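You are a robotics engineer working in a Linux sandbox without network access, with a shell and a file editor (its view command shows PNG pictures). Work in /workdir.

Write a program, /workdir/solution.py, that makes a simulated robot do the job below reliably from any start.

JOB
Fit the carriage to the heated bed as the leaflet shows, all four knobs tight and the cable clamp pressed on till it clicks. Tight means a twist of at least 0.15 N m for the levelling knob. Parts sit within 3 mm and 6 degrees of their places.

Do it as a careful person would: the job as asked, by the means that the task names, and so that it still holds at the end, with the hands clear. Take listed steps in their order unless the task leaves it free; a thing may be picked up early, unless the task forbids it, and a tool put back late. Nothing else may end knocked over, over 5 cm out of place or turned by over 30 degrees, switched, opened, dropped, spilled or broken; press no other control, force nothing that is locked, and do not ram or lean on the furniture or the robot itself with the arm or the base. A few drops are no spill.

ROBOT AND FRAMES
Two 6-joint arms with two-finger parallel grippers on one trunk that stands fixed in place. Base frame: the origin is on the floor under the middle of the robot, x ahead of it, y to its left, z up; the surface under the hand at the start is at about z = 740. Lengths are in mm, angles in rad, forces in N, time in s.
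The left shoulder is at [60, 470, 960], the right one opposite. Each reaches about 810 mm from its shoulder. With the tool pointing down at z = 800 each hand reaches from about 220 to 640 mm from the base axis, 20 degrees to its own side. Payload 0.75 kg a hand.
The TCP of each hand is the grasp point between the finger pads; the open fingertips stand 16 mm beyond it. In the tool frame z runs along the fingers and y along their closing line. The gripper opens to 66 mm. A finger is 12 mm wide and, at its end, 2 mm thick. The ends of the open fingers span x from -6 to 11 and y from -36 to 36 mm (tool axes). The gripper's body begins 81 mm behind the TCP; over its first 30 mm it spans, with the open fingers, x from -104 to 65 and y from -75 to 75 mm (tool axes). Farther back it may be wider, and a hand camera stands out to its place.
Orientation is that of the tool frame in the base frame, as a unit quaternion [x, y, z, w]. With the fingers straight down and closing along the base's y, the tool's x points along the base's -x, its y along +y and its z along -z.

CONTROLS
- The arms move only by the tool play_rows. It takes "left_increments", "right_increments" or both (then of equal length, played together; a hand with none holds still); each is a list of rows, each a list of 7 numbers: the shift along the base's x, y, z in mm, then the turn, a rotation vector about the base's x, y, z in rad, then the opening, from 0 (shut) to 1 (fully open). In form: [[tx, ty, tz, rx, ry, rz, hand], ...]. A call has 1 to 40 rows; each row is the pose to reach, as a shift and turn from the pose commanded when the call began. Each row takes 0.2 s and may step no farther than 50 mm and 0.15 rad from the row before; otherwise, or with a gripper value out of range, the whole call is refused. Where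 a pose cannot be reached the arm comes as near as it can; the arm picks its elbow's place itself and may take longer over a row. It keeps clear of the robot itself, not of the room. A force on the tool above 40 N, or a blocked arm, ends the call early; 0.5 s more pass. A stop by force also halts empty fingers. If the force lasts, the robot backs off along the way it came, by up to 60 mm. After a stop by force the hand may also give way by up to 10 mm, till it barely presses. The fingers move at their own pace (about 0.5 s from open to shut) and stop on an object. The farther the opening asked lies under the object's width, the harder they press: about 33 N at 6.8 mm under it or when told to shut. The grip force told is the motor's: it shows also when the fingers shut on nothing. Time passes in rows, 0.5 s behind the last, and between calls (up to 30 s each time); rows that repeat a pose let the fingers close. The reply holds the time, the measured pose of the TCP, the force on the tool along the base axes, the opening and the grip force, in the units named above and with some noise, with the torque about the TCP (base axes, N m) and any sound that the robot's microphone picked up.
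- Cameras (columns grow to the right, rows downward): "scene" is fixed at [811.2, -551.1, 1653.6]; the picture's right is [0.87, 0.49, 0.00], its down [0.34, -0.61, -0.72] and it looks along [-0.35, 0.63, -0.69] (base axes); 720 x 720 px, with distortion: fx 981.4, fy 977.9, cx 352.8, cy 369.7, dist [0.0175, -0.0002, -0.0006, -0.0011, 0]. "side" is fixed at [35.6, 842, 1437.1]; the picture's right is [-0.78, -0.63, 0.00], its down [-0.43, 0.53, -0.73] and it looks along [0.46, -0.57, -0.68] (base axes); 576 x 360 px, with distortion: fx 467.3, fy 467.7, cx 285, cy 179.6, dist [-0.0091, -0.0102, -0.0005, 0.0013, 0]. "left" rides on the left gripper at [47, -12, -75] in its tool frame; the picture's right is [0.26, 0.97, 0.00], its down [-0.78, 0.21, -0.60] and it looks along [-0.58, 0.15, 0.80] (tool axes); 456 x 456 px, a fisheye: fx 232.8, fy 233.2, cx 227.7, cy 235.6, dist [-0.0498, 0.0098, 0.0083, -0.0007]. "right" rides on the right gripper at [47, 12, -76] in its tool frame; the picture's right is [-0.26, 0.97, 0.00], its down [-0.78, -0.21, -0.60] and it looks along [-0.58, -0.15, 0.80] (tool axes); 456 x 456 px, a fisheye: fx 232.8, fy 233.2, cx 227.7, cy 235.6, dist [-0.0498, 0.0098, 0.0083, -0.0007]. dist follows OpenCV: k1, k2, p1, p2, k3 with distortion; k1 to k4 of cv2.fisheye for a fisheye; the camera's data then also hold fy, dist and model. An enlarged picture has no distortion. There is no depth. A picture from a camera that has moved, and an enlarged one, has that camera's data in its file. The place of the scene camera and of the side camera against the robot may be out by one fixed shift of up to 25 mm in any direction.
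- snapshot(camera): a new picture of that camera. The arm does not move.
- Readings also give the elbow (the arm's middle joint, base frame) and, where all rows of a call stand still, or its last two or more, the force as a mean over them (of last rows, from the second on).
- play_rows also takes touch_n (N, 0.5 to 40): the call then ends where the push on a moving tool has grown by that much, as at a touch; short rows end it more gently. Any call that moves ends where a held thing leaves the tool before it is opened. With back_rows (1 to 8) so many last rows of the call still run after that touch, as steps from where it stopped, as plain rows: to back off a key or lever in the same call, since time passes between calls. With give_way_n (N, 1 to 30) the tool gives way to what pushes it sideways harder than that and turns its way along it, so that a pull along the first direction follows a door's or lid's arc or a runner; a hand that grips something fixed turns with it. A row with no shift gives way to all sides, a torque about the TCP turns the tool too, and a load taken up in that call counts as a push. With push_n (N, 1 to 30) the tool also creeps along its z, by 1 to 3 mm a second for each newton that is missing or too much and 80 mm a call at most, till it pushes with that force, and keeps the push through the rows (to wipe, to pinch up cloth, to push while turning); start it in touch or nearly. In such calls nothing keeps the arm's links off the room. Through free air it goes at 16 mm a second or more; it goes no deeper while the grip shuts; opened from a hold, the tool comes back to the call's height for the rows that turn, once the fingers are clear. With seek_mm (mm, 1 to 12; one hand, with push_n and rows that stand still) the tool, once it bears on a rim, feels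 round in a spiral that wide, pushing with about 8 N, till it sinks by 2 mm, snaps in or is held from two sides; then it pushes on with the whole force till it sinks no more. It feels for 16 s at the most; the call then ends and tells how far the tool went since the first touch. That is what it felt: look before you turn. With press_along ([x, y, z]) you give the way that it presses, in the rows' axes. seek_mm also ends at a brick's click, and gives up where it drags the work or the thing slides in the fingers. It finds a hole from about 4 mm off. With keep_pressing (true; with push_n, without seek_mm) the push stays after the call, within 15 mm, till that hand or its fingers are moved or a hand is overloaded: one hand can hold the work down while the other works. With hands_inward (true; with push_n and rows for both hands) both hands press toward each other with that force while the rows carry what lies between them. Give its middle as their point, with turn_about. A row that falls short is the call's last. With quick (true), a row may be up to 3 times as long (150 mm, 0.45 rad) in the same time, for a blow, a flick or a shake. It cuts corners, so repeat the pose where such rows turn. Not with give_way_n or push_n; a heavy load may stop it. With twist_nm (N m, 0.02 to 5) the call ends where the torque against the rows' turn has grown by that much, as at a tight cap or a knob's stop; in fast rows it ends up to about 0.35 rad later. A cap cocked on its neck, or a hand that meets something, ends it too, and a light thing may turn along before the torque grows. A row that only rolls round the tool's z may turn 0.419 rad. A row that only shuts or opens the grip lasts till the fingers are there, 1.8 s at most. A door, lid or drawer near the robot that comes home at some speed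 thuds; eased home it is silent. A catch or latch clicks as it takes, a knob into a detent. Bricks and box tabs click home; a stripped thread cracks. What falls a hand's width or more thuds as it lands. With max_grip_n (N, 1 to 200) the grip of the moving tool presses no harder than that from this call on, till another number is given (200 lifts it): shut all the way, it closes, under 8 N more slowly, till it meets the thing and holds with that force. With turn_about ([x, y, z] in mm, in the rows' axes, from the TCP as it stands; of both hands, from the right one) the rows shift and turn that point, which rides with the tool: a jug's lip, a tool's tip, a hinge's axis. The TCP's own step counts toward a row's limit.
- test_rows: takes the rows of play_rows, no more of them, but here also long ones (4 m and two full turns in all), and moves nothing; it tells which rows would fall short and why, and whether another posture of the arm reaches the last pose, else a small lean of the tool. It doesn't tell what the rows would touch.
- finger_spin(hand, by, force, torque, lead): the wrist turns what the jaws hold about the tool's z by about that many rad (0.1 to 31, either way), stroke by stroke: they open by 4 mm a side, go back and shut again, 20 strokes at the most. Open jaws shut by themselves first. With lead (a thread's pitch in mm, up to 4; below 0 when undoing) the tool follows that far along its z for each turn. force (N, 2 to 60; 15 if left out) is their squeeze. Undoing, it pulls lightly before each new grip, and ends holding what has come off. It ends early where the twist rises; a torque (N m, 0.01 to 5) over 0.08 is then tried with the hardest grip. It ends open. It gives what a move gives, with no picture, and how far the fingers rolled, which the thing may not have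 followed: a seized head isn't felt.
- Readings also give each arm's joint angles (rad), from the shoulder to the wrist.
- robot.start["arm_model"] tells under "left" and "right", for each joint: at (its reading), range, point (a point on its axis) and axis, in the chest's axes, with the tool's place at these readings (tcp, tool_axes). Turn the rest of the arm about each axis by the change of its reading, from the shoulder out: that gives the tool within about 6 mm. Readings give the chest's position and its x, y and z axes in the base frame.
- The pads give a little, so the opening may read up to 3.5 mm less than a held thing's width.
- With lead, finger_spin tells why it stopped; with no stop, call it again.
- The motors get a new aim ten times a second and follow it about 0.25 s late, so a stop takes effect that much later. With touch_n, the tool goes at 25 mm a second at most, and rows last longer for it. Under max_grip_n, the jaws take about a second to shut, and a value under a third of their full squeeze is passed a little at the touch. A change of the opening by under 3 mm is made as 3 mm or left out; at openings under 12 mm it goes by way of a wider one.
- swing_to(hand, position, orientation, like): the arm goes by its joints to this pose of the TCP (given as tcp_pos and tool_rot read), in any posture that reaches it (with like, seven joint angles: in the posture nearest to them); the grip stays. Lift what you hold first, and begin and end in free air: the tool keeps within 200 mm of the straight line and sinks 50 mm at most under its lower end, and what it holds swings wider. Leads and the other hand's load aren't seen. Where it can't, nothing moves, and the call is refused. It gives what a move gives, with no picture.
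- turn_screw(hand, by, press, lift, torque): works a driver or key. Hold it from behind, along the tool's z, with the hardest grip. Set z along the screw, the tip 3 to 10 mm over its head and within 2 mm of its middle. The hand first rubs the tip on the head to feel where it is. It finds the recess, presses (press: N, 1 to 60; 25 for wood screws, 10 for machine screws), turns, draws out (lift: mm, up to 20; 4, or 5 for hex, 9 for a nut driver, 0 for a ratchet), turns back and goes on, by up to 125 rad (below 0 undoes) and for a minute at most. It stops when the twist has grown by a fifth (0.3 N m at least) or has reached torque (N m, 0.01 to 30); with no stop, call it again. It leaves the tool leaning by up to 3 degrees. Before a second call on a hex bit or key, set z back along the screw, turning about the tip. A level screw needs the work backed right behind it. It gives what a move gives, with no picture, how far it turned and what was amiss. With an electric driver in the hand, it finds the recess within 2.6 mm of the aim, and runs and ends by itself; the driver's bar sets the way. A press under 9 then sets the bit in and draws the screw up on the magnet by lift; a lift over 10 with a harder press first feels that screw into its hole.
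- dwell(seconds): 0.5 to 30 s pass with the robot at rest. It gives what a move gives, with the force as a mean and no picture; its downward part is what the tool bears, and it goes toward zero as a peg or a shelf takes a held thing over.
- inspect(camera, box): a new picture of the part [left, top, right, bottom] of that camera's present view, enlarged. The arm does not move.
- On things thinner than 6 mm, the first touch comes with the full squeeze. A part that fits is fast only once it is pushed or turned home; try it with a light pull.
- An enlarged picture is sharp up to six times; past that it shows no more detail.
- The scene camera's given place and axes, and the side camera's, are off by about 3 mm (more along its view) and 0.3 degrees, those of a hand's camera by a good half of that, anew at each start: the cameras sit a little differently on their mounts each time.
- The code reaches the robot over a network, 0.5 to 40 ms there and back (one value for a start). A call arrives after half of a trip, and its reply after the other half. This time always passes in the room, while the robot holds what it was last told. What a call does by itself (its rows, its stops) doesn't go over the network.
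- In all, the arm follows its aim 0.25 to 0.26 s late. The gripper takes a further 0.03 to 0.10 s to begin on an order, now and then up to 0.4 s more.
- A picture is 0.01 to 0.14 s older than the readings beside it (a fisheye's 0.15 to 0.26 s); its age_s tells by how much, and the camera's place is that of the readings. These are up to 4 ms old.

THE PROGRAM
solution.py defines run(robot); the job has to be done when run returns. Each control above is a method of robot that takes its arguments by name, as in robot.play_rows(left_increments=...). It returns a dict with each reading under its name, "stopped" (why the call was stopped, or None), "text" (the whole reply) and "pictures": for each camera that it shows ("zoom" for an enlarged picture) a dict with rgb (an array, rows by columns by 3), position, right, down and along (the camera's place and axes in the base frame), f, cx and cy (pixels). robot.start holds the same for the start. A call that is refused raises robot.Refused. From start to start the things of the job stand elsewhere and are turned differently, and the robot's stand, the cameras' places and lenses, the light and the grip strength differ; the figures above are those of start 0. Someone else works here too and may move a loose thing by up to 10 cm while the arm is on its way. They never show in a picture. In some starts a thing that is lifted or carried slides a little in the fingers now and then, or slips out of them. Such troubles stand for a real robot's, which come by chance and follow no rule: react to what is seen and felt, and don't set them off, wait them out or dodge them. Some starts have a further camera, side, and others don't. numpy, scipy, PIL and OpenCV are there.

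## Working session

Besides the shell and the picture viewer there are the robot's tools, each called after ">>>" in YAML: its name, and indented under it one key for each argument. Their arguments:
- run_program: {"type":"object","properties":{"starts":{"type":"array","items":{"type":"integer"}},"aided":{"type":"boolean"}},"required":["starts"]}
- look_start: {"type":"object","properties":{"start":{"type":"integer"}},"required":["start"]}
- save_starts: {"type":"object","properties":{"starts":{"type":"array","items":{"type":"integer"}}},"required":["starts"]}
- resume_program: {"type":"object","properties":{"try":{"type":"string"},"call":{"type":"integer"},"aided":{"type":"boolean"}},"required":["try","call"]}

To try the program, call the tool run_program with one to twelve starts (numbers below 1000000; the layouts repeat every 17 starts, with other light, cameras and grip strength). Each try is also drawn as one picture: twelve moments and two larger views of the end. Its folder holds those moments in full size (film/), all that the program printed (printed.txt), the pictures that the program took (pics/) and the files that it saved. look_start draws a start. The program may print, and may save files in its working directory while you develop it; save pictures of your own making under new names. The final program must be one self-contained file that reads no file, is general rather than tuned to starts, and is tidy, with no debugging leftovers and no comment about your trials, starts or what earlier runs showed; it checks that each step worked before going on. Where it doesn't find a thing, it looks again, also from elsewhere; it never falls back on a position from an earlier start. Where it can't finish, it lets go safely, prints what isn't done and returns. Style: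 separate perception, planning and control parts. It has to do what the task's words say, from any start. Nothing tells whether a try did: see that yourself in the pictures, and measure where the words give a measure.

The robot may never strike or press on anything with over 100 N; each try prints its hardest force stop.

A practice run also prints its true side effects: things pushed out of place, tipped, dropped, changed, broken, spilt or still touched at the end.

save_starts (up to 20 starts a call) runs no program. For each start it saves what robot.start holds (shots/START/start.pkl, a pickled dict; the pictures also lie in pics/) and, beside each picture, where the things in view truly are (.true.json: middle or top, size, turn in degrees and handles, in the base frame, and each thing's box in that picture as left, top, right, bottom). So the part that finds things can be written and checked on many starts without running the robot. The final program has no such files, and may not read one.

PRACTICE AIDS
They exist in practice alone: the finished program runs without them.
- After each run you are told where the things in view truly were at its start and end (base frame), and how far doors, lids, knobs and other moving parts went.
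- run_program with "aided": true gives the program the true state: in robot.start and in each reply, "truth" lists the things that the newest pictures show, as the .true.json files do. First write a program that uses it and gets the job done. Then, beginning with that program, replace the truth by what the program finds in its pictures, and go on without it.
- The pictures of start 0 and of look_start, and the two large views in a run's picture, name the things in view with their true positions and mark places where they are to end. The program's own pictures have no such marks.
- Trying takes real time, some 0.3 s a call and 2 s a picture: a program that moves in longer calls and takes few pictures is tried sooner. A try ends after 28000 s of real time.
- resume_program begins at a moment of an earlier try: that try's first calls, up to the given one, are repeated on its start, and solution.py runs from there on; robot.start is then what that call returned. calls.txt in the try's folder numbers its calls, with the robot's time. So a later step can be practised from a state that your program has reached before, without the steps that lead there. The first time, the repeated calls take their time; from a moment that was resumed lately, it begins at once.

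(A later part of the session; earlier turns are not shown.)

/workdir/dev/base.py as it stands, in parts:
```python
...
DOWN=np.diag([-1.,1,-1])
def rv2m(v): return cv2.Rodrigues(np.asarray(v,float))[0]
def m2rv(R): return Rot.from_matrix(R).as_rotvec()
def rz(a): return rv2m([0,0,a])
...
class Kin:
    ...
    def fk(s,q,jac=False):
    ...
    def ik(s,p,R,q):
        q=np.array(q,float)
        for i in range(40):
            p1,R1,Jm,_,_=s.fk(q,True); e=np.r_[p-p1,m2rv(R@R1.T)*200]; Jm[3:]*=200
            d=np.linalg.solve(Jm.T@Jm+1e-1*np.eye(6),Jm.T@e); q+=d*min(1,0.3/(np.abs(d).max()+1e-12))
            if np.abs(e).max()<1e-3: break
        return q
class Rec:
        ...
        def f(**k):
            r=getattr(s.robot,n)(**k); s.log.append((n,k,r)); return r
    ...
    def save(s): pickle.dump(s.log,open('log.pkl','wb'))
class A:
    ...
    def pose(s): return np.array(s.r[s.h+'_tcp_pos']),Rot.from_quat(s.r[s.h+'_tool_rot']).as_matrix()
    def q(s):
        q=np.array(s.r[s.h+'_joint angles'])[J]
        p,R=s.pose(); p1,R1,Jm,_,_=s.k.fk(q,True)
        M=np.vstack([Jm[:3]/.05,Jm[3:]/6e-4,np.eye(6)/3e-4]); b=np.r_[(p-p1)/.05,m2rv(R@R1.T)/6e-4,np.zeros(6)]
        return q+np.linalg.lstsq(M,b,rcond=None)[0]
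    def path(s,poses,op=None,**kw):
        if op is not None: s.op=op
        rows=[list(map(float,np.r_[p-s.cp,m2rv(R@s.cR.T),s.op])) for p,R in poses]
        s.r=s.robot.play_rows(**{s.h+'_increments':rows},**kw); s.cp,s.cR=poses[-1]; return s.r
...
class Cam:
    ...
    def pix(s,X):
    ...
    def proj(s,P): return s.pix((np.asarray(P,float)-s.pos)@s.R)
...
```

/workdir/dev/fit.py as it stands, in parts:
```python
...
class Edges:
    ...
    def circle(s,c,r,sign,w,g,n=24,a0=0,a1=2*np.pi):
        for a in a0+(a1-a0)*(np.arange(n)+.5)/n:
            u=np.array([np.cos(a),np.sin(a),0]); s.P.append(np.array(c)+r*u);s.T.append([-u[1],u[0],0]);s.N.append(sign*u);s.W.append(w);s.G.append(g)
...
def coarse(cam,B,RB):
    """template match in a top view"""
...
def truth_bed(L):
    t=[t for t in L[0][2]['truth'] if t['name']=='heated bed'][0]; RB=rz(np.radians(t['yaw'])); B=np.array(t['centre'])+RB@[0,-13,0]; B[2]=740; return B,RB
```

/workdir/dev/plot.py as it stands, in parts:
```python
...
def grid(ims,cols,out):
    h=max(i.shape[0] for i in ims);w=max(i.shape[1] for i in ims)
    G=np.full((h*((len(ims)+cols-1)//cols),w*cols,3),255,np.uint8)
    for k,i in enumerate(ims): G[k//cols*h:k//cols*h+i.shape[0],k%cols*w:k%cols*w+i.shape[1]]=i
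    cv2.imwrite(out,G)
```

View /workdir/v/a.png

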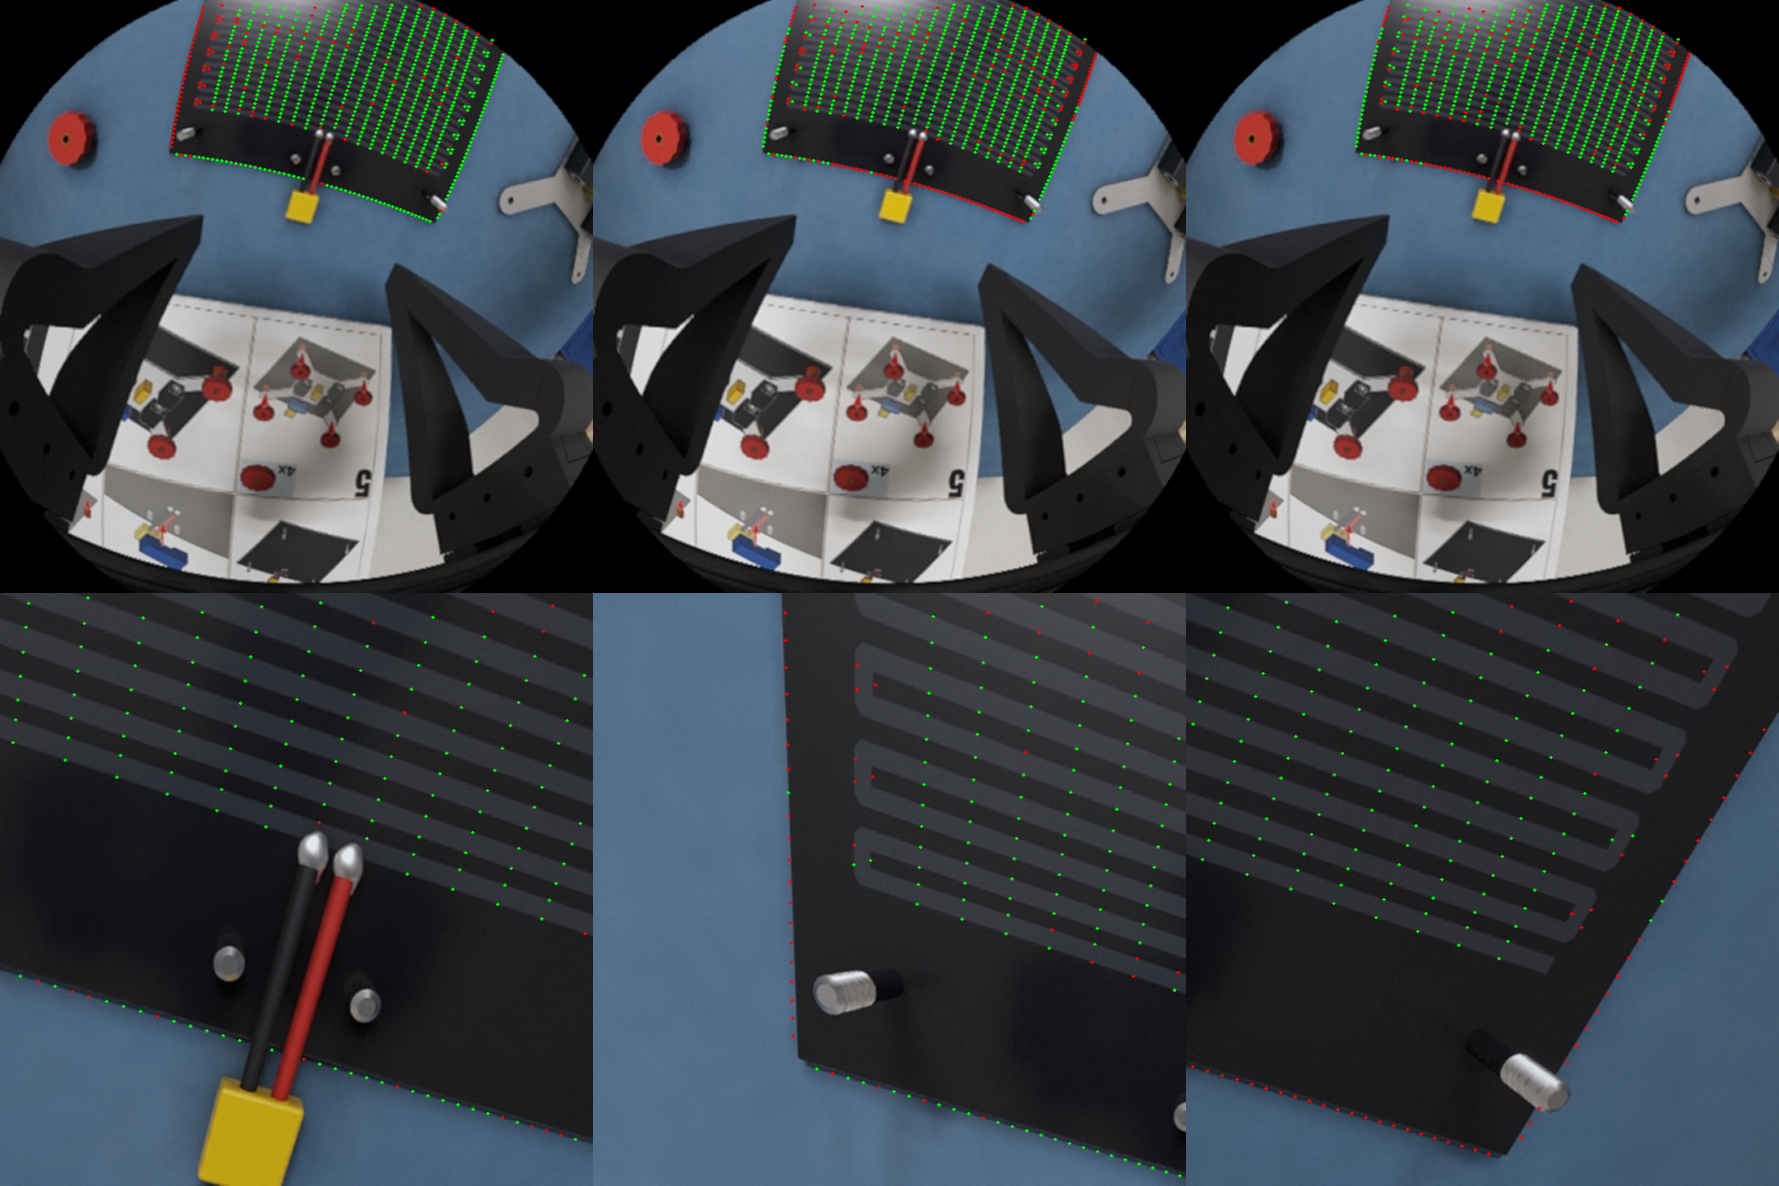

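```bash
cd /workdir/dev; cat > fit2.py <<'E'
from base import *
from fit import coarse, truth_bed
GRAY=(1/3,1/3,1/3); YEL=(.5,.5,0); BLU=(0,.3,.7)
# row: P3 T3 N3 W3 thr sigma reach
def line(a,b,n,w,thr,sig,reach=99,step=3.):
    a=np.array(a,float);b=np.array(b,float);L=np.linalg.norm(b-a);k=max(1,int(L/step)); t=(np.arange(k)[:,None]+.5)/k
    return np.hstack([a+(b-a)*t,np.tile(np.r_[(b-a)/L,n,w,thr,sig,reach],(k,1))])
def bed_model(eye):
    E=[]
    for s in (1,-1):
        z=0 if s*eye[0]>90 else 3; E.append(line([90*s,-87,z],[90*s,87,z],[s,0,0],BLU,10,.12 if z else .6))
        z=0 if s*eye[1]>90 else 3; E.append(line([-87,90*s,z],[87,90*s,z],[0,s,0],BLU,10,.12 if z else .6))
        E.append(line([-.07+36.2*s,-80,3],[-.07+36.2*s,-65.4,3],[-s,0,0],YEL,25,.08,step=1.5)); E.append(line([-34,-72.7+9.1*s,3],[34,-72.7+9.1*s,3],[0,-s,0],YEL,25,.08,step=2))
    for k in range(22):
        y=57.39-5.513*k+.08*(-1)**(k+1)
        for s in (1,-1): E.append(line([-72,y+s*1.41,3],[72,y+s*1.41,3],[0,-s,0],GRAY,2.5,.1,2,8))
        if k<21:
            o=(-1)**k
            E.append(line([o*79.1,y,3],[o*79.1,y-5.5,3],[-o,0,0],GRAY,2.5,.1,2,2.5)); E.append(line([o*76.3,y-1.5,3],[o*76.3,y-4,3],[o,0,0],GRAY,2.5,.1,2,2.5))
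    return np.vstack(E)
def measure(cam,E,R,t,rng):
    if not hasattr(cam,'img'): cam.img=cv2.GaussianBlur(cam.rgb.astype(np.float32),(0,0),.6)
    img=cam.img; P=E[:,:3]@R.T+t; u=cam.pix(P)
    ok=(P[:,2]>5)&(u>3).all(1)&(u<np.array(img.shape[1::-1])-4).all(1)&(E[:,14]>=rng)
    if cam.model=='fisheye': ok&=np.linalg.norm(u-cam.c,axis=1)<cam.f[0]*1.0
    E,P,u=E[ok],P[ok],u[ok]
    if not len(E): return E,u,u,u[:,0]
    tan=cam.pix(P+.1*E[:,3:6]@R.T)-u; tan/=np.linalg.norm(tan,axis=1)[:,None]+1e-12
    n=np.c_[-tan[:,1],tan[:,0]]; sd=((cam.pix(P+.1*E[:,6:9]@R.T)-u)*n).sum(1)*10; n*=np.sign(sd)[:,None]; sc=np.abs(sd)
    rp=np.clip(rng*sc,1.5,60); K=int(np.ceil(rp.max()*2))+4; off=np.arange(-K,K+1)*.5
    prof=0
    for a in (-1.2,0,1.2):
        m=(u[:,None]+off[None,:,None]*n[:,None]+a*tan[:,None]).astype(np.float32)
        prof=prof+(cv2.remap(img,m[...,0],m[...,1],cv2.INTER_LINEAR,borderMode=cv2.BORDER_REPLICATE)*E[:,None,9:12]).sum(-1)/3
    g=prof[:,4:]-prof[:,:-4]; off=off[2:-2]
    peak=(g[:,1:-1]>=g[:,2:])&(g[:,1:-1]>g[:,:-2])&(np.abs(off[1:-1])<=rp[:,None])
    score=np.where(peak,g[:,1:-1]*(1-.5*np.abs(off[1:-1])/rp[:,None]),0); k=score.argmax(1)+1; i=np.arange(len(k))
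    a,b,c=g[i,k-1],g[i,k],g[i,k+1]; d=off[k]+.5*np.clip(.5*(a-c)/(a-2*b+c-1e-9),-1,1)
    ok=(score.max(1)>0)&(b>E[:,12])&(sc*E[:,14]>1.8)
    return E[ok],(u+d[:,None]*n)[ok],n[ok],sc[ok]
def refine(cams,model,R,t,ranges):
    for rng in ranges:
        E=model(-R.T@t); M=[measure(c,E,R,t,rng) for c in cams]
        for it in range(5):
            Js=[];rs=[];ss=[]
            for cam,(e,v,n,sc) in zip(cams,M):
                Q=e[:,:3]@R.T; P=Q+t; u=cam.pix(P)
                D=np.stack([((cam.pix(P+.01*x)-u)*n).sum(1)*100 for x in np.eye(3)],1)
                sg=np.hypot(.15,e[:,13]*sc); Js.append(np.c_[D,np.cross(Q,D)]/sg[:,None]); rs.append(((v-u)*n).sum(1)/sg); ss.append(rng*sc/sg)
            Jm=np.vstack(Js); r=np.concatenate(rs); c=np.maximum(2,np.concatenate(ss)*.6**(it+1)); w=1/(1+(r/c)**2)**2
            H=Jm.T@(Jm*w[:,None])+np.diag([1e-2]*3+[1e3]*3); d=np.linalg.solve(H,Jm.T@(w*r)); t=t+d[:3]; R=rv2m(d[3:])@R
    return R,t,dict(M=M,r=r,w=w,cov=np.linalg.inv(H))
def show(cams,R,t,info,s=1.3):
    k=0; out=[]
    for cam,(e,v,n,sc) in zip(cams,info['M']):
        im=cv2.resize(cam.rgb[...,::-1],None,fx=s,fy=s,interpolation=cv2.INTER_CUBIC)
        for u,w in zip(cam.pix(e[:,:3]@R.T+t),info['w'][k:k+len(e)]): cv2.circle(im,tuple(np.int32(((u+.5)*s-.5)*16)),14,(0,255,0) if w>.25 else (0,0,255),-1,cv2.LINE_AA,4)
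        k+=len(e); out.append(im)
    return out
E
cat > t4.py <<'E'
from fit2 import *; from plot import *
from scipy.optimize import least_squares
def bestfit(c,R,t):
    best=None
    R0,t0,_=refine([c],bed_model,R,t,[8,5,3])
    for (R1,t1) in ((R,t),(R0,t0)):
      for dy in (0,-3.7,3.7):
        o=refine([c],bed_model,R1,t1+R1@[0,dy,0],[2,2,1.5,1,1]); s=(o[2]['w']*np.where(o[2]['M'][0][0][:,14]>5,3,1)).sum()
        if best is None or s>best[0]: best=(s,o)
    return best[1]
for st in (4,9,11):
    L=pickle.load(open(f'../runs/006_start{st}/log.pkl','rb')); B,RB=truth_bed(L); ims=[]; D=[]
    a=A(type('x',(),{'start':L[0][2]}),'left'); off=np.zeros(6)
    for i,(n,k,r) in enumerate(L):
        if n=='play_rows': a.r=r
        if n!='snapshot': continue
        c=Cam(r['pictures']['left']); q=a.q(); p,Rt=a.k.fk(q); Rm,pm=Rt.T@c.R,Rt.T@(c.pos-p)
        p,Rt=a.k.fk(q+off); Rc,pc=Rt@Rm,p+Rt@pm
        R,t=coarse(c,B,RB) if not D else (Rc.T@RB,Rc.T@(B-pc))
        R,t,info=bestfit(c,R,t)
        Rc=RB@R.T; pc=B-Rc@t; Rt=Rc@Rm.T; p=pc-Rt@pm; o=a.k.ik(p,Rt,q)-q
        if info['w'].sum()>250: off=o
        D.append((q,c.R,c.pos,R,t,info['w'].sum(),info['cov'])); ims+=show([c],R,t,info,.66)
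        if st==4: print(len(D)-1,int(info['w'].sum()),p,p-a.pose()[0],np.degrees(m2rv(Rc@c.R.T)),o*1e3)
    grid(ims[7:],7,f'../v/f{st}.png'); pickle.dump((a.k,B,RB,D),open(f'd{st}.pkl','wb'))
E
time python3 t4.py
```

```text
0 229 [468.21 310.31 940.37] [-0.19 -2.19 -0.23] [ 0.48 -1.95  2.57] [ 14.37 -15.53  24.91 -22.   -37.38  65.95]
1 952 [472.57 309.16 874.7 ] [ 0.67 -1.94 -0.7 ] [ 0.14 -1.99  2.36] [ 10.97 -12.66  24.35 -18.86 -42.57  61.27]
2 947 [472.61 309.2  874.7 ] [ 0.71 -1.9  -0.7 ] [ 0.13 -1.97  2.36] [ 10.68 -12.5   24.1  -18.41 -42.33  60.69]
3 949 [472.65 309.17 874.37] [ 0.75 -1.93 -1.03] [ 0.13 -1.97  2.36] [ 10.71 -11.82  24.21 -18.43 -43.05  60.76]
4 594 [539.89 307.93 849.08] [ 0.99 -1.67 -1.02] [-0.01 -1.76  2.47] [  6.68 -12.96  27.6  -11.58 -43.53  54.55]
5 597 [540.27 307.9  848.93] [ 1.37 -1.7  -1.17] [-0.02 -1.72  2.47] [  6.34 -11.1   24.76 -11.16 -41.89  54.04]
6 598 [540.27 307.76 848.9 ] [ 1.37 -1.84 -1.2 ] [ 0.03 -1.72  2.47] [  6.92 -10.75  24.22 -12.07 -41.44  54.92]
7 644 [516.35 240.51 865.22] [ 0.85 -2.99 -1.28] [ 0.18 -1.73  2.96] [ 11.07  -9.31  21.2  -17.59 -37.89  68.46]
8 544 [518.63 238.67 846.37] [ 0.83 -3.53 -0.43] [ 0.07 -1.74  2.54] [ 11.55  -9.69  19.73 -16.92 -37.1   62.02]
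9 453 [519.1  238.19 820.4 ] [ 0.7  -3.51 -0.7 ] [ 0.06 -1.76  2.5 ] [ 11.74  -9.33  20.66 -17.62 -38.8   62.82]
10 449 [516.64 240.96 808.43] [ 1.54 -3.44 -1.57] [ 0.1  -1.78  2.39] [ 10.76  -5.91  16.97 -17.04 -38.53  60.07]
11 453 [511.36 238.57 804.43] [ 0.86 -3.53 -2.37] [ 0.22 -1.7   2.46] [ 11.93  -4.76  17.71 -18.48 -38.08  63.37]
12 453 [514.05 240.52 806.34] [ 0.75 -3.38 -2.16] [ 0.16 -1.77  2.48] [ 11.64  -6.37  20.17 -18.05 -40.66  63.12]
13 447 [514.46 236.15 809.08] [ 1.36 -4.05 -1.02] [ 0.09 -1.85  2.47] [ 12.15  -6.91  16.92 -17.98 -38.55  63.23]
14 594 [510.92 382.4  856.08] [ 1.32 -0.6  -1.02] [ 0.66 -2.18  2.32] [  8.71 -14.33  28.83 -21.17 -48.13  60.15]
15 537 [513.51 384.2  846.53] [ 1.51 -0.5  -0.57] [ 0.45 -2.04  2.35] [  7.27 -12.93  25.65 -18.95 -45.03  58.65]
16 467 [513.78 384.6  820.71] [ 1.68 -0.4  -1.09] [ 0.39 -1.99  2.31] [  6.51 -10.6   24.2  -18.14 -45.39  57.62]
17 438 [511.37 385.69 810.28] [ 1.97 -0.41 -1.42] [ 0.43 -2.02  2.28] [  6.23  -9.29  23.17 -17.97 -46.05  57.13]
18 439 [508.34 386.01 806.66] [ 1.34 -0.09 -2.24] [ 0.37 -1.93  2.29] [  5.41  -8.82  25.54 -16.53 -47.53  55.73]
19 440 [509.02 386.99 807.57] [ 1.52 -0.01 -1.93] [ 0.41 -1.96  2.29] [  5.39  -9.03  25.06 -17.26 -47.25  56.13]
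20 458 [510.48 382.76 810.03] [ 1.48 -0.54 -1.57] [ 0.42 -1.98  2.3 ] [  6.82  -9.89  25.06 -18.   -46.53  58.01]
21 636 [365.19 381.35 864.96] [-1.61  0.05 -2.64] [ 0.79 -2.33  2.18] [ 16.5  -17.1   34.47 -31.22 -50.03  75.37]
22 625 [367.65 380.1  847.39] [-1.85  0.   -1.81] [ 0.56 -2.24  2.26] [ 14.93 -17.84  34.17 -30.73 -48.83  76.46]
23 533 [367.45 379.79 821.5 ] [-1.55 -0.11 -1.7 ] [ 0.6  -2.22  2.23] [ 15.31 -14.59  32.27 -34.43 -49.58  80.81]
24 483 [366.09 380.77 814.21] [-1.11 -0.13 -2.79] [ 0.7  -2.27  2.17] [ 15.81 -10.86  31.76 -36.37 -52.98  82.41]
25 465 [362.29 379.55 812.92] [-1.81 -0.25 -2.98] [ 0.68 -2.3   2.17] [ 16.83 -11.24  34.08 -36.86 -55.38  83.92]
26 460 [362.76 381.38 813.21] [-1.64 -0.12 -2.99] [ 0.73 -2.31  2.16] [ 16.69 -11.43  33.92 -37.98 -55.07  84.45]
27 486 [364.56 378.55 814.4 ] [-1.54 -0.45 -2.8 ] [ 0.66 -2.25  2.15] [ 16.93 -11.13  32.56 -36.22 -53.26  83.08]
28 808 [365.51 348.97 871.83] [-2.89  1.37 -3.17] [ 0.71 -2.16  2.54] [ 14.57 -18.55  38.85 -32.06 -48.72  79.03]
29 771 [369.02 343.93 847.81] [-2.18 -1.07 -1.79] [ 0.64 -2.07  2.25] [ 19.66 -14.94  30.32 -32.6  -42.87  81.15]
30 673 [368.09 344.15 822.11] [-2.21 -0.95 -1.89] [ 0.59 -2.1   2.19] [ 19.15 -13.33  30.75 -34.55 -45.8   83.1 ]
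31 622 [368.07 345.73 815.17] [-1.83 -0.97 -2.63] [ 0.59 -2.22  2.17] [ 18.85 -11.36  31.3  -34.63 -50.28  82.99]
32 595 [363.05 344.8  811.98] [-2.75 -0.7  -3.52] [ 0.65 -2.15  2.14] [ 19.95 -10.52  34.5  -35.95 -52.67  84.85]
33 598 [364.47 347.33 812.49] [-2.03 -0.77 -3.11] [ 0.6  -2.22  2.17] [ 18.71 -10.62  32.44 -35.06 -52.12  83.5 ]
34 624 [365.89 342.73 814.32] [-2.11 -0.97 -2.98] [ 0.63 -2.09  2.18] [ 19.41 -10.3   30.96 -34.3  -49.3   83.1 ]
35 739 [364.19 347.   860.01] [-2.81 -0.6  -2.79] [ 0.79 -2.24  2.26] [ 20.01 -17.19  35.77 -31.56 -49.05  79.55]
36 136 [365.04 346.73 869.27] [-5.06  0.23 -4.73] [ 3.21 -2.65  1.55] [ 17.84 -29.88  50.16 -24.66 -60.1   65.67]
37 168 [365.86 348.83 859.51] [-4.04 -0.67 -4.19] [ 2.74 -2.72  1.61] [ 19.3  -21.29  40.43 -21.88 -49.28  72.24]
38 277 [367.17 348.31 866.39] [-6.03  0.91 -6.11] [ 3.24 -0.29  1.67] [ 10.98 -22.23  41.79 -21.02 -51.54  47.82]
39 556 [362.67 356.15 860.87] [-5.43  7.45 -4.83] [1.8  1.19 1.42] [-10.17  -9.81  21.52 -26.99 -19.33  33.19]
40 358 [369.45 359.4  860.28] [ 0.55  7.7  -3.02] [ 0.3  -3.92  1.12] [ -3.34 -17.75  45.34 -35.32 -46.3   77.11]
41 0 [278.3  181.92 863.22] [ 0.1   9.92 -7.88] [ 4.12 -2.31  3.26] [ -3.34 -17.75  45.34 -35.32 -46.3   77.11]
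42 71 [341.39 140.38 834.55] [-5.51 -0.32 -6.45] [ 3.   -2.04  1.9 ] [ 18.35 -17.79  42.57 -25.97 -47.19  60.56]
43 0 [318.32 543.42 867.87] [-7.68  6.82 -5.13] [ 4.48 -0.91  1.84] [ -3.34 -17.75  45.34 -35.32 -46.3   77.11]
44 0 [226.04 349.27 965.48] [ -3.46   9.07 -10.12] [ 4.47 -1.89  3.1 ] [ -3.34 -17.75  45.34 -35.32 -46.3   77.11]
45 0 [225.97 349.63 830.37] [-5.63 11.13 -5.83] [ 4.03 -1.72  2.31] [ -3.34 -17.75  45.34 -35.32 -46.3   77.11]
real	0m31.180s
user	0m31.205s
sys	0m0.156s
```

```bash
cd /workdir/dev; python3 -c "
from base import *
L=pickle.load(open('../runs/006_start4/log.pkl','rb'))
keys={'clock','chest position','chest axes'}
for i,(n,k,r) in enumerate(L):
    if n=='play_rows':
        x=[l for l in r['text'].split('\n') if not l.startswith(('left_','right_','chest','clock','left joints'))]
        if x or r['stopped'] or 72<i<80: print(i,len(k['left_increments']),np.array(k['left_increments'][-1]),r['stopped'],x,r['left_tcp_pos'],r['left_joint angles'])
print(r.keys())
print([r for n,k,r in L if n=='play_rows'][-1].keys())
"
```

```text
74 2 [ 0.   0.  55.   0.   0.   0.   0.6] None [] [361.9, 381.7, 863.6] [0.297, 0.103, 0.0, 2.15, -0.023, 0.932, 2.51]
75 16 [   5.03 -143.91    0.     -0.     -0.      1.88    0.6 ] None ['left hand out of reach, approached as far as the arm can: row 4 (row 4: joint 6 at its end (1 is at the shoulder); short by 3.0 mm and 0.035 rad)'] [368.4, 347.6, 875.0] [0.384, 0.117, 0.0, 2.082, -0.01, 0.967, 3.03]
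77 2 [  0.    0.  -30.    0.    0.    0.    0.6] None [] [371.2, 345.0, 849.6] [0.387, 0.178, 0.0, 2.101, -0.01, 0.881, 3.03]
79 2 [  0.    0.  -25.    0.    0.    0.    0.6] None [] [370.3, 345.1, 824.0] [0.387, 0.237, 0.0, 2.128, -0.01, 0.798, 3.028]
94 19 [69.44 74.47 20.   -0.44 -0.22  2.16  1.  ] None ['left hand out of reach, approached as far as the arm can: row 1 (row 1: joint 6 at its end (1 is at the shoulder); short by 4.0 mm and 0.105 rad)'] [367.0, 347.6, 862.8] [0.377, 0.155, 0.0, 2.08, 0.007, 0.962, 3.03]
98 5 [ 0.    0.    0.    0.4  -0.3  -0.06  1.  ] None ['left hand out of reach, approached as far as the arm can: row 3 (row 3: joint 6 at its end (1 is at the shoulder); short by 2.0 mm and 0.157 rad)'] [369.9, 349.5, 863.7] [0.346, 0.527, 0.0, 1.632, 0.042, 1.627, 3.035]
102 13 [0.   0.   0.   0.32 0.3  1.48 1.  ] None ['left hand out of reach, approached as far as the arm can: row 9 (row 9: joint 6 at its end (1 is at the shoulder); short by 2.0 mm and 0.07 rad)'] [368.1, 348.7, 865.7] [-0.026, 0.225, 0.0, 2.183, 0.838, 1.058, 3.044]
dict_keys(['stopped', 'text', 'taken', 'truth', 'pictures'])
dict_keys(['stopped', 'text', 'clock', 'left_tcp_pos', 'left_tool_rot', 'left_ft_force', 'left_ft_torque', 'left_grip_width', 'left_grasp_force', 'left_joint angles', 'left_elbow', 'right_tcp_pos', 'right_tool_rot', 'right_ft_force', 'right_ft_torque', 'right_grip_width', 'right_grasp_force', 'right_joint angles', 'right_elbow', "left joints allow a turn about the tool's z of", 'chest position', 'chest axes', 'truth', 'pictures'])
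```

```bash
cd /workdir; cat >> dev/base.py <<'E'
def _go(s,p,R,op=None,hold=1,step=40):
    q0=s.k.ik(s.cp,s.cR,s.q()); az=np.arctan2(p[1]-s.k.pt[0][1],p[0]-60)*s.k.ax[0][2]
    best=None
    for roll in (-2,0,2):
        q=s.k.ik(np.array(p,float),R,[az,.3,1.5,0,1.2,roll]); q[5]=(q[5]+np.pi)%(2*np.pi)-np.pi
        if np.linalg.norm(s.k.fk(q)[0]-p)<.1 and (q>s.k.lim[:,0]+.1).all() and (q<s.k.lim[:,1]-.1).all() and abs(q[3])<1.5: best=q;break
    if best is None: print('no ik',p); return None
    p0=s.cp; n=int(max(1,np.ceil(np.linalg.norm(p-p0)/step),np.ceil(np.abs(q-q0).sum()/.14)))
    P=[(p0+(p-p0)*k/n,s.k.fk(q0+(q-q0)*k/n)[1]) for k in range(1,n+1)]; P+=[P[-1]]*hold
    for i in range(0,len(P),20): r=s.path(P[i:i+20],op)
    if 'reach' in r['text']: print(r['text'][:300])
    return r
A.go=_go
E
cat > dev/e3.py <<'E'
def run(robot0):
    robot=Rec(robot0); a=A(robot,'left'); b=A(robot,'right')
    T={t['name']:t for t in robot.start['truth']}
    t=T['heated bed']; RB=rz(np.radians(t['yaw'])); B=np.array(t['centre'])+RB@[0,-13,0]; B[2]=740
    def snap(h='left'): robot.snapshot(camera=h)
    b.go(np.array([300,-250,1000.]),DOWN)
    a.go(B+[30,0,200],DOWN,1); snap()
    for yaw in (.8,1.6,2.4,-.8,-1.6,-2.2):
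        if a.go(B+[0,0,150],rz(yaw)@DOWN): snap()
    for ax,an in (([0,1,0],-.5),([0,1,0],.3),([1,0,0],.4),([1,0,0],-.4)):
        if a.go(B+[0,0,150],rv2m(np.array(ax)*an)@DOWN): snap()
    for sx,sy in ((1,1),(-1,1),(-1,-1),(1,-1)):
        P=B+RB@[72*sx,72*sy,0]
        yaw=np.arctan2(*(P-B)[1::-1]); R=rz(np.clip(yaw,-1.9,2.2))@DOWN
        for d in ([0,0,120],[0,0,70],[0,0,120]):
            if a.go(P+d,R,.6): snap()
    for P,yaw in (([350,130,900],-1.3),([420,100,860],-1.5),([480,100,830],-1.2),([330,50,860],-1.9),([400,500,900],1.5),([450,540,830],1.5),([300,300,1000],0),([300,300,850],2.5),([400,80,1000],-1)):
        if a.go(np.array(P,float),rz(yaw)@DOWN,1): snap()
    if a.go(np.array([560,60,830.]),rz(-.7)@rv2m([0,-.5,0])@DOWN): snap()
    a.go(np.array([400,300,1000.]),DOWN); a.go(np.array([300,550,1000.]),DOWN)
    for P,yaw,tilt in (([380,0,960],0,0),([380,0,960],-1.2,0),([340,0,860],-1.4,0),([450,-50,860],-1.2,0),([450,50,900],.9,.5),([520,-20,850],.7,.5),([420,130,950],1.,.7),([300,-50,900],.5,0)):
        if b.go(np.array(P,float),rz(yaw)@rv2m([0,-tilt,0])@DOWN,1): snap('right')
    robot.save()
E
cat dev/base.py dev/e3.py > solution.py
```

```text
(no output)
```

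>>> run_program:
  starts: [1,7,10]
  aided: true

```text
start 1: the program ran to its end; ended at 149 s after 95 calls; force stops 0; side effects: none; picture: runs/007_start1/film.png
truly, at the start (base frame, mm): heated bed middle [516.0, 291.0, 758.0], turned -94.0 degrees; bed carriage middle [383.0, 510.0, 752.0], turned -76.0 degrees; silicone spacer middle [317.0, 120.0, 749.0], turned -86.0 degrees; silicone spacer middle [304.0, 82.0, 749.0], turned -76.0 degrees; silicone spacer middle [427.0, -25.0, 749.0], turned -109.0 degrees; silicone spacer middle [351.0, -54.0, 749.0], turned -126.0 degrees; cable clamp middle [546.0, -42.0, 747.0], turned -104.0 degrees; levelling knob middle [409.0, 117.0, 747.0], turned -73.0 degrees; levelling knob middle [347.0, 168.0, 747.0], turned -75.0 degrees; levelling knob middle [489.0, 123.0, 747.0], turned -99.0 degrees; levelling knob middle [589.0, 141.0, 747.0], turned -68.0 degrees; terminal block middle [370.0, -280.0, 750.0], turned -90.0 degrees; plug-in relay middle [370.0, -335.0, 751.0], turned -90.0 degrees; leaflet middle [803.0, 314.0, 873.0], turned -77.0 degrees
truly, at the end (base frame, mm): heated bed middle [516.0, 291.0, 758.0], turned -94.0 degrees; bed carriage middle [383.0, 510.0, 752.0], turned -76.0 degrees; silicone spacer middle [317.0, 120.0, 749.0], turned -86.0 degrees; silicone spacer middle [304.0, 82.0, 749.0], turned -76.0 degrees; silicone spacer middle [427.0, -25.0, 749.0], turned -109.0 degrees; silicone spacer middle [351.0, -54.0, 749.0], turned -126.0 degrees; cable clamp middle [546.0, -42.0, 747.0], turned -104.0 degrees; levelling knob middle [409.0, 117.0, 747.0], turned -73.0 degrees; levelling knob middle [347.0, 168.0, 747.0], turned -75.0 degrees; levelling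 knob middle [489.0, 123.0, 747.0], turned -99.0 degrees; levelling knob middle [589.0, 141.0, 747.0], turned -68.0 degrees; terminal block middle [370.0, -280.0, 750.0], turned -90.0 degrees; plug-in relay middle [370.0, -335.0, 751.0], turned -90.0 degrees; plug-in relay middle [370.0, -390.0, 751.0], turned -90.0 degrees; main board middle [490.0, -370.0, 752.0], turned -90.0 degrees
no ik [300. 300. 850.]

start 7: the program ran to its end; ended at 149 s after 94 calls; force stops 0; side effects: none; picture: runs/007_start7/film.png
truly, at the start (base frame, mm): heated bed middle [422.0, 272.0, 758.0], turned -86.0 degrees; bed carriage middle [390.0, 538.0, 752.0], turned -114.0 degrees; silicone spacer middle [386.0, 110.0, 749.0], turned -86.0 degrees; silicone spacer middle [340.0, 91.0, 749.0], turned -78.0 degrees; silicone spacer middle [445.0, -37.0, 749.0], turned -69.0 degrees; silicone spacer middle [307.0, -59.0, 749.0], turned -102.0 degrees; cable clamp middle [542.0, -39.0, 747.0], turned -60.0 degrees; levelling knob middle [434.0, 122.0, 747.0], turned -78.0 degrees; levelling knob middle [434.0, 44.0, 747.0], turned -78.0 degrees; levelling knob middle [551.0, 103.0, 747.0], turned -79.0 degrees; levelling knob middle [494.0, 28.0, 747.0], turned -87.0 degrees; terminal block middle [370.0, -280.0, 750.0], turned -90.0 degrees; plug-in relay middle [370.0, -335.0, 751.0], turned -90.0 degrees; plug-in relay middle [370.0, -390.0, 751.0], turned -90.0 degrees; main board middle [490.0, -370.0, 752.0], turned -90.0 degrees; leaflet middle [732.0, 183.0, 873.0], turned -80.0 degrees
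truly, at the end (base frame, mm): heated bed middle [422.0, 272.0, 758.0], turned -86.0 degrees; bed carriage middle [390.0, 538.0, 752.0], turned -114.0 degrees; silicone spacer middle [386.0, 110.0, 749.0], turned -86.0 degrees; silicone spacer middle [340.0, 91.0, 749.0], turned -78.0 degrees; silicone spacer middle [445.0, -37.0, 749.0], turned -69.0 degrees; silicone spacer middle [307.0, -59.0, 749.0], turned -102.0 degrees; cable clamp middle [542.0, -39.0, 747.0], turned -60.0 degrees; levelling knob middle [434.0, 122.0, 747.0], turned -78.0 degrees; levelling knob middle [434.0, 44.0, 747.0], turned -78.0 degrees; levelling knob middle [551.0, 103.0, 747.0], turned -79.0 degrees; levelling knob middle [494.0, 28.0, 747.0], turned -87.0 degrees; terminal block middle [370.0, -280.0, 750.0], turned -90.0 degrees; plug-in relay middle [370.0, -335.0, 751.0], turned -90.0 degrees; plug-in relay middle [370.0, -390.0, 751.0], turned -90.0 degrees; main board middle [490.0, -370.0, 752.0], turned -90.0 degrees
no ik [300. 300. 850.]

start 10: the program ran to its end; ended at 150 s after 95 calls; force stops 0; side effects: none; picture: runs/007_start10/film.png
truly, at the start (base frame, mm): heated bed middle [413.0, 277.0, 758.0], turned -88.0 degrees; bed carriage middle [376.0, 536.0, 752.0], turned -95.0 degrees; silicone spacer middle [339.0, 129.0, 749.0], turned -60.0 degrees; silicone spacer middle [309.0, 39.0, 749.0], turned -115.0 degrees; silicone spacer middle [395.0, 2.0, 749.0], turned -74.0 degrees; silicone spacer middle [369.0, 91.0, 749.0], turned -108.0 degrees; cable clamp middle [515.0, -19.0, 747.0], turned -106.0 degrees; levelling knob middle [432.0, 105.0, 747.0], turned -93.0 degrees; levelling knob middle [452.0, 36.0, 747.0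], turned -81.0 degrees; levelling knob middle [590.0, 237.0, 747.0], turned -71.0 degrees; levelling knob middle [604.0, 72.0, 747.0], turned -54.0 degrees; terminal block middle [370.0, -280.0, 750.0], turned -90.0 degrees; plug-in relay middle [370.0, -335.0, 751.0], turned -90.0 degrees; plug-in relay middle [370.0, -390.0, 751.0], turned -90.0 degrees
truly, at the end (base frame, mm): heated bed middle [413.0, 277.0, 758.0], turned -88.0 degrees; bed carriage middle [376.0, 536.0, 752.0], turned -95.0 degrees; silicone spacer middle [339.0, 129.0, 749.0], turned -60.0 degrees; silicone spacer middle [309.0, 39.0, 749.0], turned -115.0 degrees; silicone spacer middle [395.0, 2.0, 749.0], turned -74.0 degrees; silicone spacer middle [369.0, 91.0, 749.0], turned -108.0 degrees; cable clamp middle [515.0, -19.0, 747.0], turned -106.0 degrees; levelling knob middle [432.0, 105.0, 747.0], turned -93.0 degrees; levelling knob middle [452.0, 36.0, 747.0], turned -81.0 degrees; levelling knob middle [590.0, 237.0, 747.0], turned -71.0 degrees; levelling knob middle [604.0, 72.0, 747.0], turned -54.0 degrees; terminal block middle [370.0, -280.0, 750.0], turned -90.0 degrees; plug-in relay middle [370.0, -335.0, 751.0], turned -90.0 degrees; plug-in relay middle [370.0, -390.0, 751.0], turned -90.0 degrees; main board middle [490.0, -370.0, 752.0], turned -90.0 degrees
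no ik [300. 300. 850.]
```

```bash
cd /workdir/dev; cat > t5.py <<'E'
from fit2 import *; from plot import *
L=pickle.load(open('../runs/007_start7/log.pkl','rb')); a=A(type('x',(),{'start':L[0][2]}),'left')
ims=[]
import json
from PIL import Image
for f,w in (('004',65.9),('080',33),('013',16.5)):
    p=json.load(open(f'../runs/003_start4/pics/{f}_left.json')); p['rgb']=np.array(Image.open(f'../runs/003_start4/pics/{f}_left.png').convert('RGB')); c=Cam(p)
    c0=Cam(L[0][2]['pictures']['left']); p0,R0=a.pose(); c.R=R0.T@c0.R; c.pos=R0.T@(c0.pos-p0)
    im=cv2.resize((255*(c.rgb[...,::-1]/255.)**.6).astype(np.uint8),None,fx=1.9,fy=1.9,interpolation=cv2.INTER_CUBIC)
    for s in (1,-1):
        V=np.array([[x,s*(w/2+y),z] for z,xs,ys in ((16,(-6,6),(0,2)),(-30,(-8,22),(0,24)),(-70,(-10,24),(0,30))) for x in xs for y in ys])
        from scipy.spatial import ConvexHull
        for i in range(len(V)):
            for j in range(i):
                if j==i-4 or (i//4==j//4 and (i^j) in (1,2)):
                    u=c.proj(np.linspace(V[i],V[j],12)); cv2.polylines(im,[np.int32((u+.5)*1.9)],False,(0,255,0))
    ims.append(im[250:])
print(c.pos,c.R)
grid(ims,2,'../v/a.png')
E
python3 t5.py
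```

```text
[ 47.18 -11.94 -75.6 ] [[ 0.26 -0.77 -0.58]
 [ 0.97  0.21  0.15]
 [ 0.   -0.6   0.8 ]]
```

View /workdir/v/a.png

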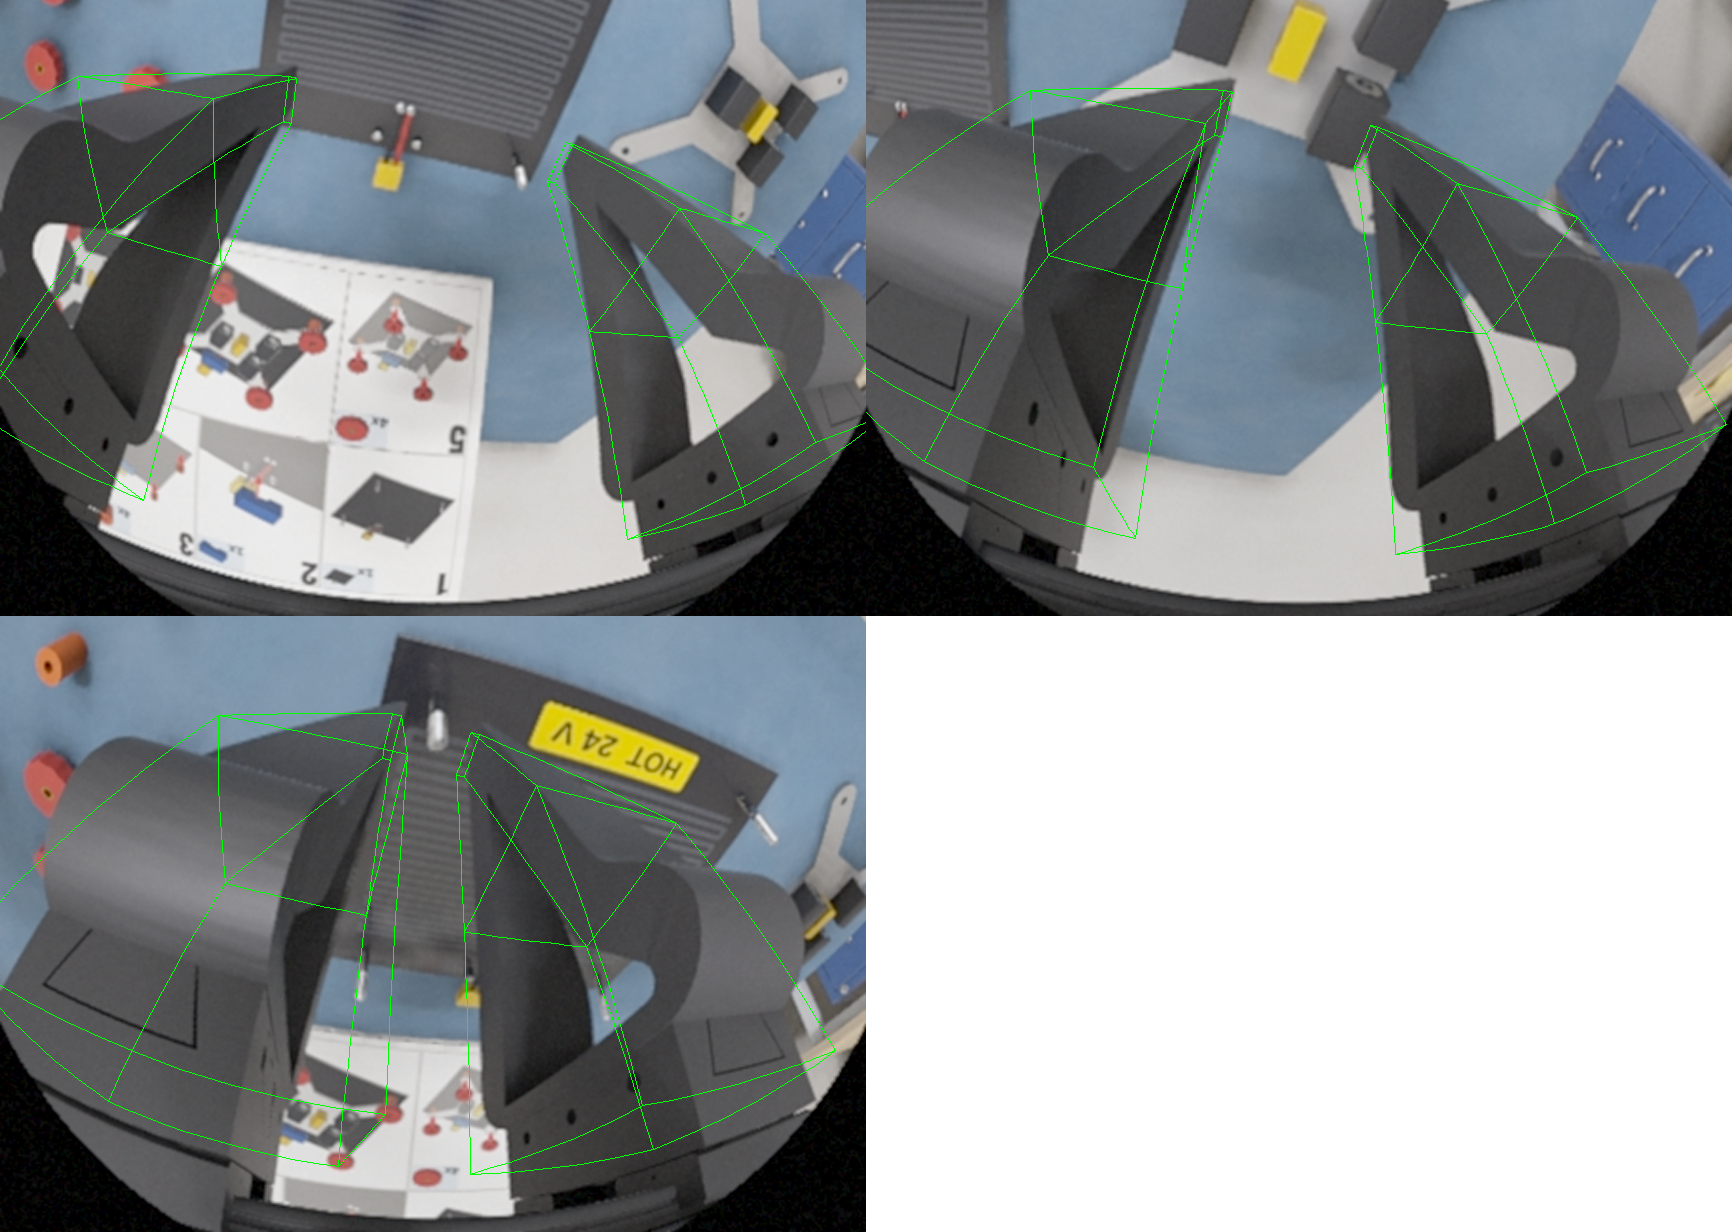

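```bash
cd /workdir/dev; python3 - <<'E'
s=open('fit2.py').read()
s=s.replace("    E,P,u=E[ok],P[ok],u[ok]\n","    for F in getattr(cam,'hide',[]): ok&=(P@F.T).max(1)>0\n    E,P,u=E[ok],P[ok],u[ok]\n")
s+='''
from scipy.spatial import ConvexHull
def cone(V):
    h=ConvexHull(np.vstack([V,np.zeros(3)])); return h.equations[np.abs(h.equations[:,3])<1e-6,:3]
def fingers(Rm,pm,w):
    return [cone((np.array([[x,s*(w/2+y),z] for z,xs,ys in ((16,(-7,12),(-1,5)),(-30,(-8,25),(-1,30)),(-70,(-10,26),(0,36))) for x in xs for y in ys])-pm)@Rm) for s in (1,-1)]
'''
open('fit2.py','w').write(s)
E
cat > t4.py <<'E'
from fit2 import *; from plot import *
def bestfit(c,R,t):
    best=None
    R0,t0,_=refine([c],bed_model,R,t,[10,8,5,3])
    for (R1,t1) in ((R,t),(R0,t0)):
      for dy in (0,-3.7,3.7):
        o=refine([c],bed_model,R1,t1+R1@[0,dy,0],[2,2,1.5,1,1]); s=(o[2]['w']*np.where(o[2]['M'][0][0][:,14]>5,3,1)).sum()
        if best is None or s>best[0]: best=(s,o)
    return best[1]
for st in (1,7,10):
    L=pickle.load(open(f'../runs/007_start{st}/log.pkl','rb')); B,RB=truth_bed(L); ims=[]; D={'left':[],'right':[]}
    AA={h:A(type('x',(),{'start':L[0][2]}),h) for h in D}
    for i,(n,k,r) in enumerate(L):
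        if n=='play_rows': last=r
        if n!='snapshot': continue
        h=k['camera']; a=AA[h]; a.r=last
        c=Cam(r['pictures'][h]); q=a.q(); p,Rt=a.k.fk(q); Rm,pm=Rt.T@c.R,Rt.T@(c.pos-p); c.hide=fingers(Rm,pm,last[h+'_grip_width'])
        if not D[h]: R,t=coarse(c,B,RB)
        else: Rc,pc=dR@Rt@Rm,p+dp+dR@Rt@pm; R,t=Rc.T@RB,Rc.T@(B-pc)
        R,t,info=bestfit(c,R,t)
        Rc=RB@R.T; pc=B-Rc@t; R1=Rc@Rm.T; p1=pc-R1@pm
        if info['w'].sum()>250 or not D[h]: dR=R1@Rt.T; dp=p1-p
        D[h].append((q,c.R,c.pos,R,t,info['w'].sum(),info['cov'],Rm,pm)); ims+=show([c],R,t,info,.5)
        if st==7: print(len(D[h])-1,int(info['w'].sum()),p1.round(),p1-p,np.degrees(m2rv(Rc@c.R.T)))
    grid(ims,8,f'../v/f{st}.png'); pickle.dump(({h:AA[h].k for h in D},B,RB,D),open(f'd{st}.pkl','wb'))
E
time python3 t4.py
```

```text
0 198 [434. 271. 947.] [-2.02 -2.25  4.53] [-1.26  0.08 -2.17]
1 750 [405. 271. 893.] [-3.23 -1.41  3.42] [-1.45 -0.1  -1.97]
2 770 [404. 272. 894.] [-3.3  -0.84  3.93] [-1.71 -0.09 -1.93]
3 658 [404. 270. 896.] [-3.01 -1.48  3.98] [-1.82  0.   -1.94]
4 761 [403. 272. 890.] [-2.26 -0.6   3.66] [-1.83 -0.34 -1.84]
5 779 [406. 273. 893.] [-1.21 -0.33  3.86] [-2.05 -0.09 -1.83]
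6 748 [405. 272. 894.] [-1.67 -0.54  3.71] [-2.12 -0.26 -1.87]
7 582 [402. 274. 885.] [-5.03  1.41  2.09] [ 0.11  0.47 -1.57]
8 574 [404. 280. 895.] [-2.27  8.07  3.8 ] [-2.53 -0.46 -1.87]
9 599 [404. 271. 890.] [-4.12 -0.77  2.15] [-1.83  1.52 -1.97]
10 573 [396. 272. 887.] [-9.64  0.27  4.65] [-1.21 -1.34 -1.26]
11 547 [482. 207. 866.] [-1.48  1.    6.14] [-2.01 -0.24 -2.01]
12 381 [486. 206. 819.] [-0.22  0.48  5.37] [-1.83 -0.22 -1.92]
13 535 [480. 209. 843.] [-0.18  0.11  4.95] [-2.03 -0.11 -1.99]
14 517 [470. 347. 852.] [-2.02 -0.86  4.11] [-1.67 -0.12 -2.29]
15 423 [474. 348. 820.] [-1.85  0.42  4.15] [-1.55 -0.39 -1.77]
16 528 [465. 349. 849.] [-2.41 -0.49  3.88] [-1.62 -0.57 -1.86]
17 538 [326. 337. 859.] [-4.12 -1.66  2.44] [-1.78 -0.29 -1.61]
18 445 [329. 336. 819.] [-3.39 -1.06  3.17] [-1.44 -0.34 -1.43]
19 489 [324. 337. 855.] [-3.56 -2.43  2.86] [-1.51 -0.13 -1.54]
20 532 [339. 196. 865.] [-1.7  -0.38  3.33] [-2.09  0.12 -1.72]
21 418 [342. 193. 818.] [-1.1  -1.25  3.65] [-1.64  0.1  -1.6 ]
22 518 [337. 197. 850.] [-1.05 -1.57  3.33] [-1.91  0.4  -1.71]
23 360 [347. 133. 905.] [-2.29 -0.75  3.02] [-1.84 -0.07 -2.06]
24 196 [416. 100. 865.] [-0.76 -0.51  5.67] [-2.07  0.3  -2.23]
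25 70 [475. 105. 840.] [-1.51  3.51 10.91] [-4.89 -0.57 -2.78]
26 2 [321.  54. 847.] [-5.83 -1.63  2.34] [-1.82  0.95 -4.51]
27 45 [390. 497. 907.] [-6.54  0.08  8.58] [-1.58 -0.39 -1.33]
28 0 [443. 536. 835.] [-2.29 -0.75  3.02] [-1.84 -0.07 -2.06]
29 185 [294. 298. 998.] [-4.85 -2.63  4.1 ] [-1.61  0.31 -2.26]
30 131 [ 412.   80. 1009.] [12.31 -0.62  9.33] [-2.07  3.18 -2.75]
31 0 [553.  60. 829.] [-2.29 -0.75  3.02] [-1.84 -0.07 -2.06]
0 11 [383. -45. 956.] [  2.5  -43.82  -4.3 ] [ 1.96 -1.12  0.18]
1 0 [385. -46. 958.] [  2.5  -43.82  -4.3 ] [ 1.96 -1.12  0.18]
2 0 [341. -48. 839.] [  2.5  -43.82  -4.3 ] [ 1.96 -1.12  0.18]
3 0 [450. -95. 857.] [  2.5  -43.82  -4.3 ] [ 1.96 -1.12  0.18]
4 124 [434.  34. 829.] [-14.51  -9.16 -46.05] [ 7.61 -3.94 -1.44]
5 0 [520. -66. 841.] [  2.5  -43.82  -4.3 ] [ 1.96 -1.12  0.18]
6 233 [423. 127. 940.] [ 2.96 -1.48 -6.31] [-3.22 -2.6   1.5 ]
7 0 [304. -96. 884.] [  2.5  -43.82  -4.3 ] [ 1.96 -1.12  0.18]
real	0m25.816s
user	0m25.916s
sys	0m0.120s
```

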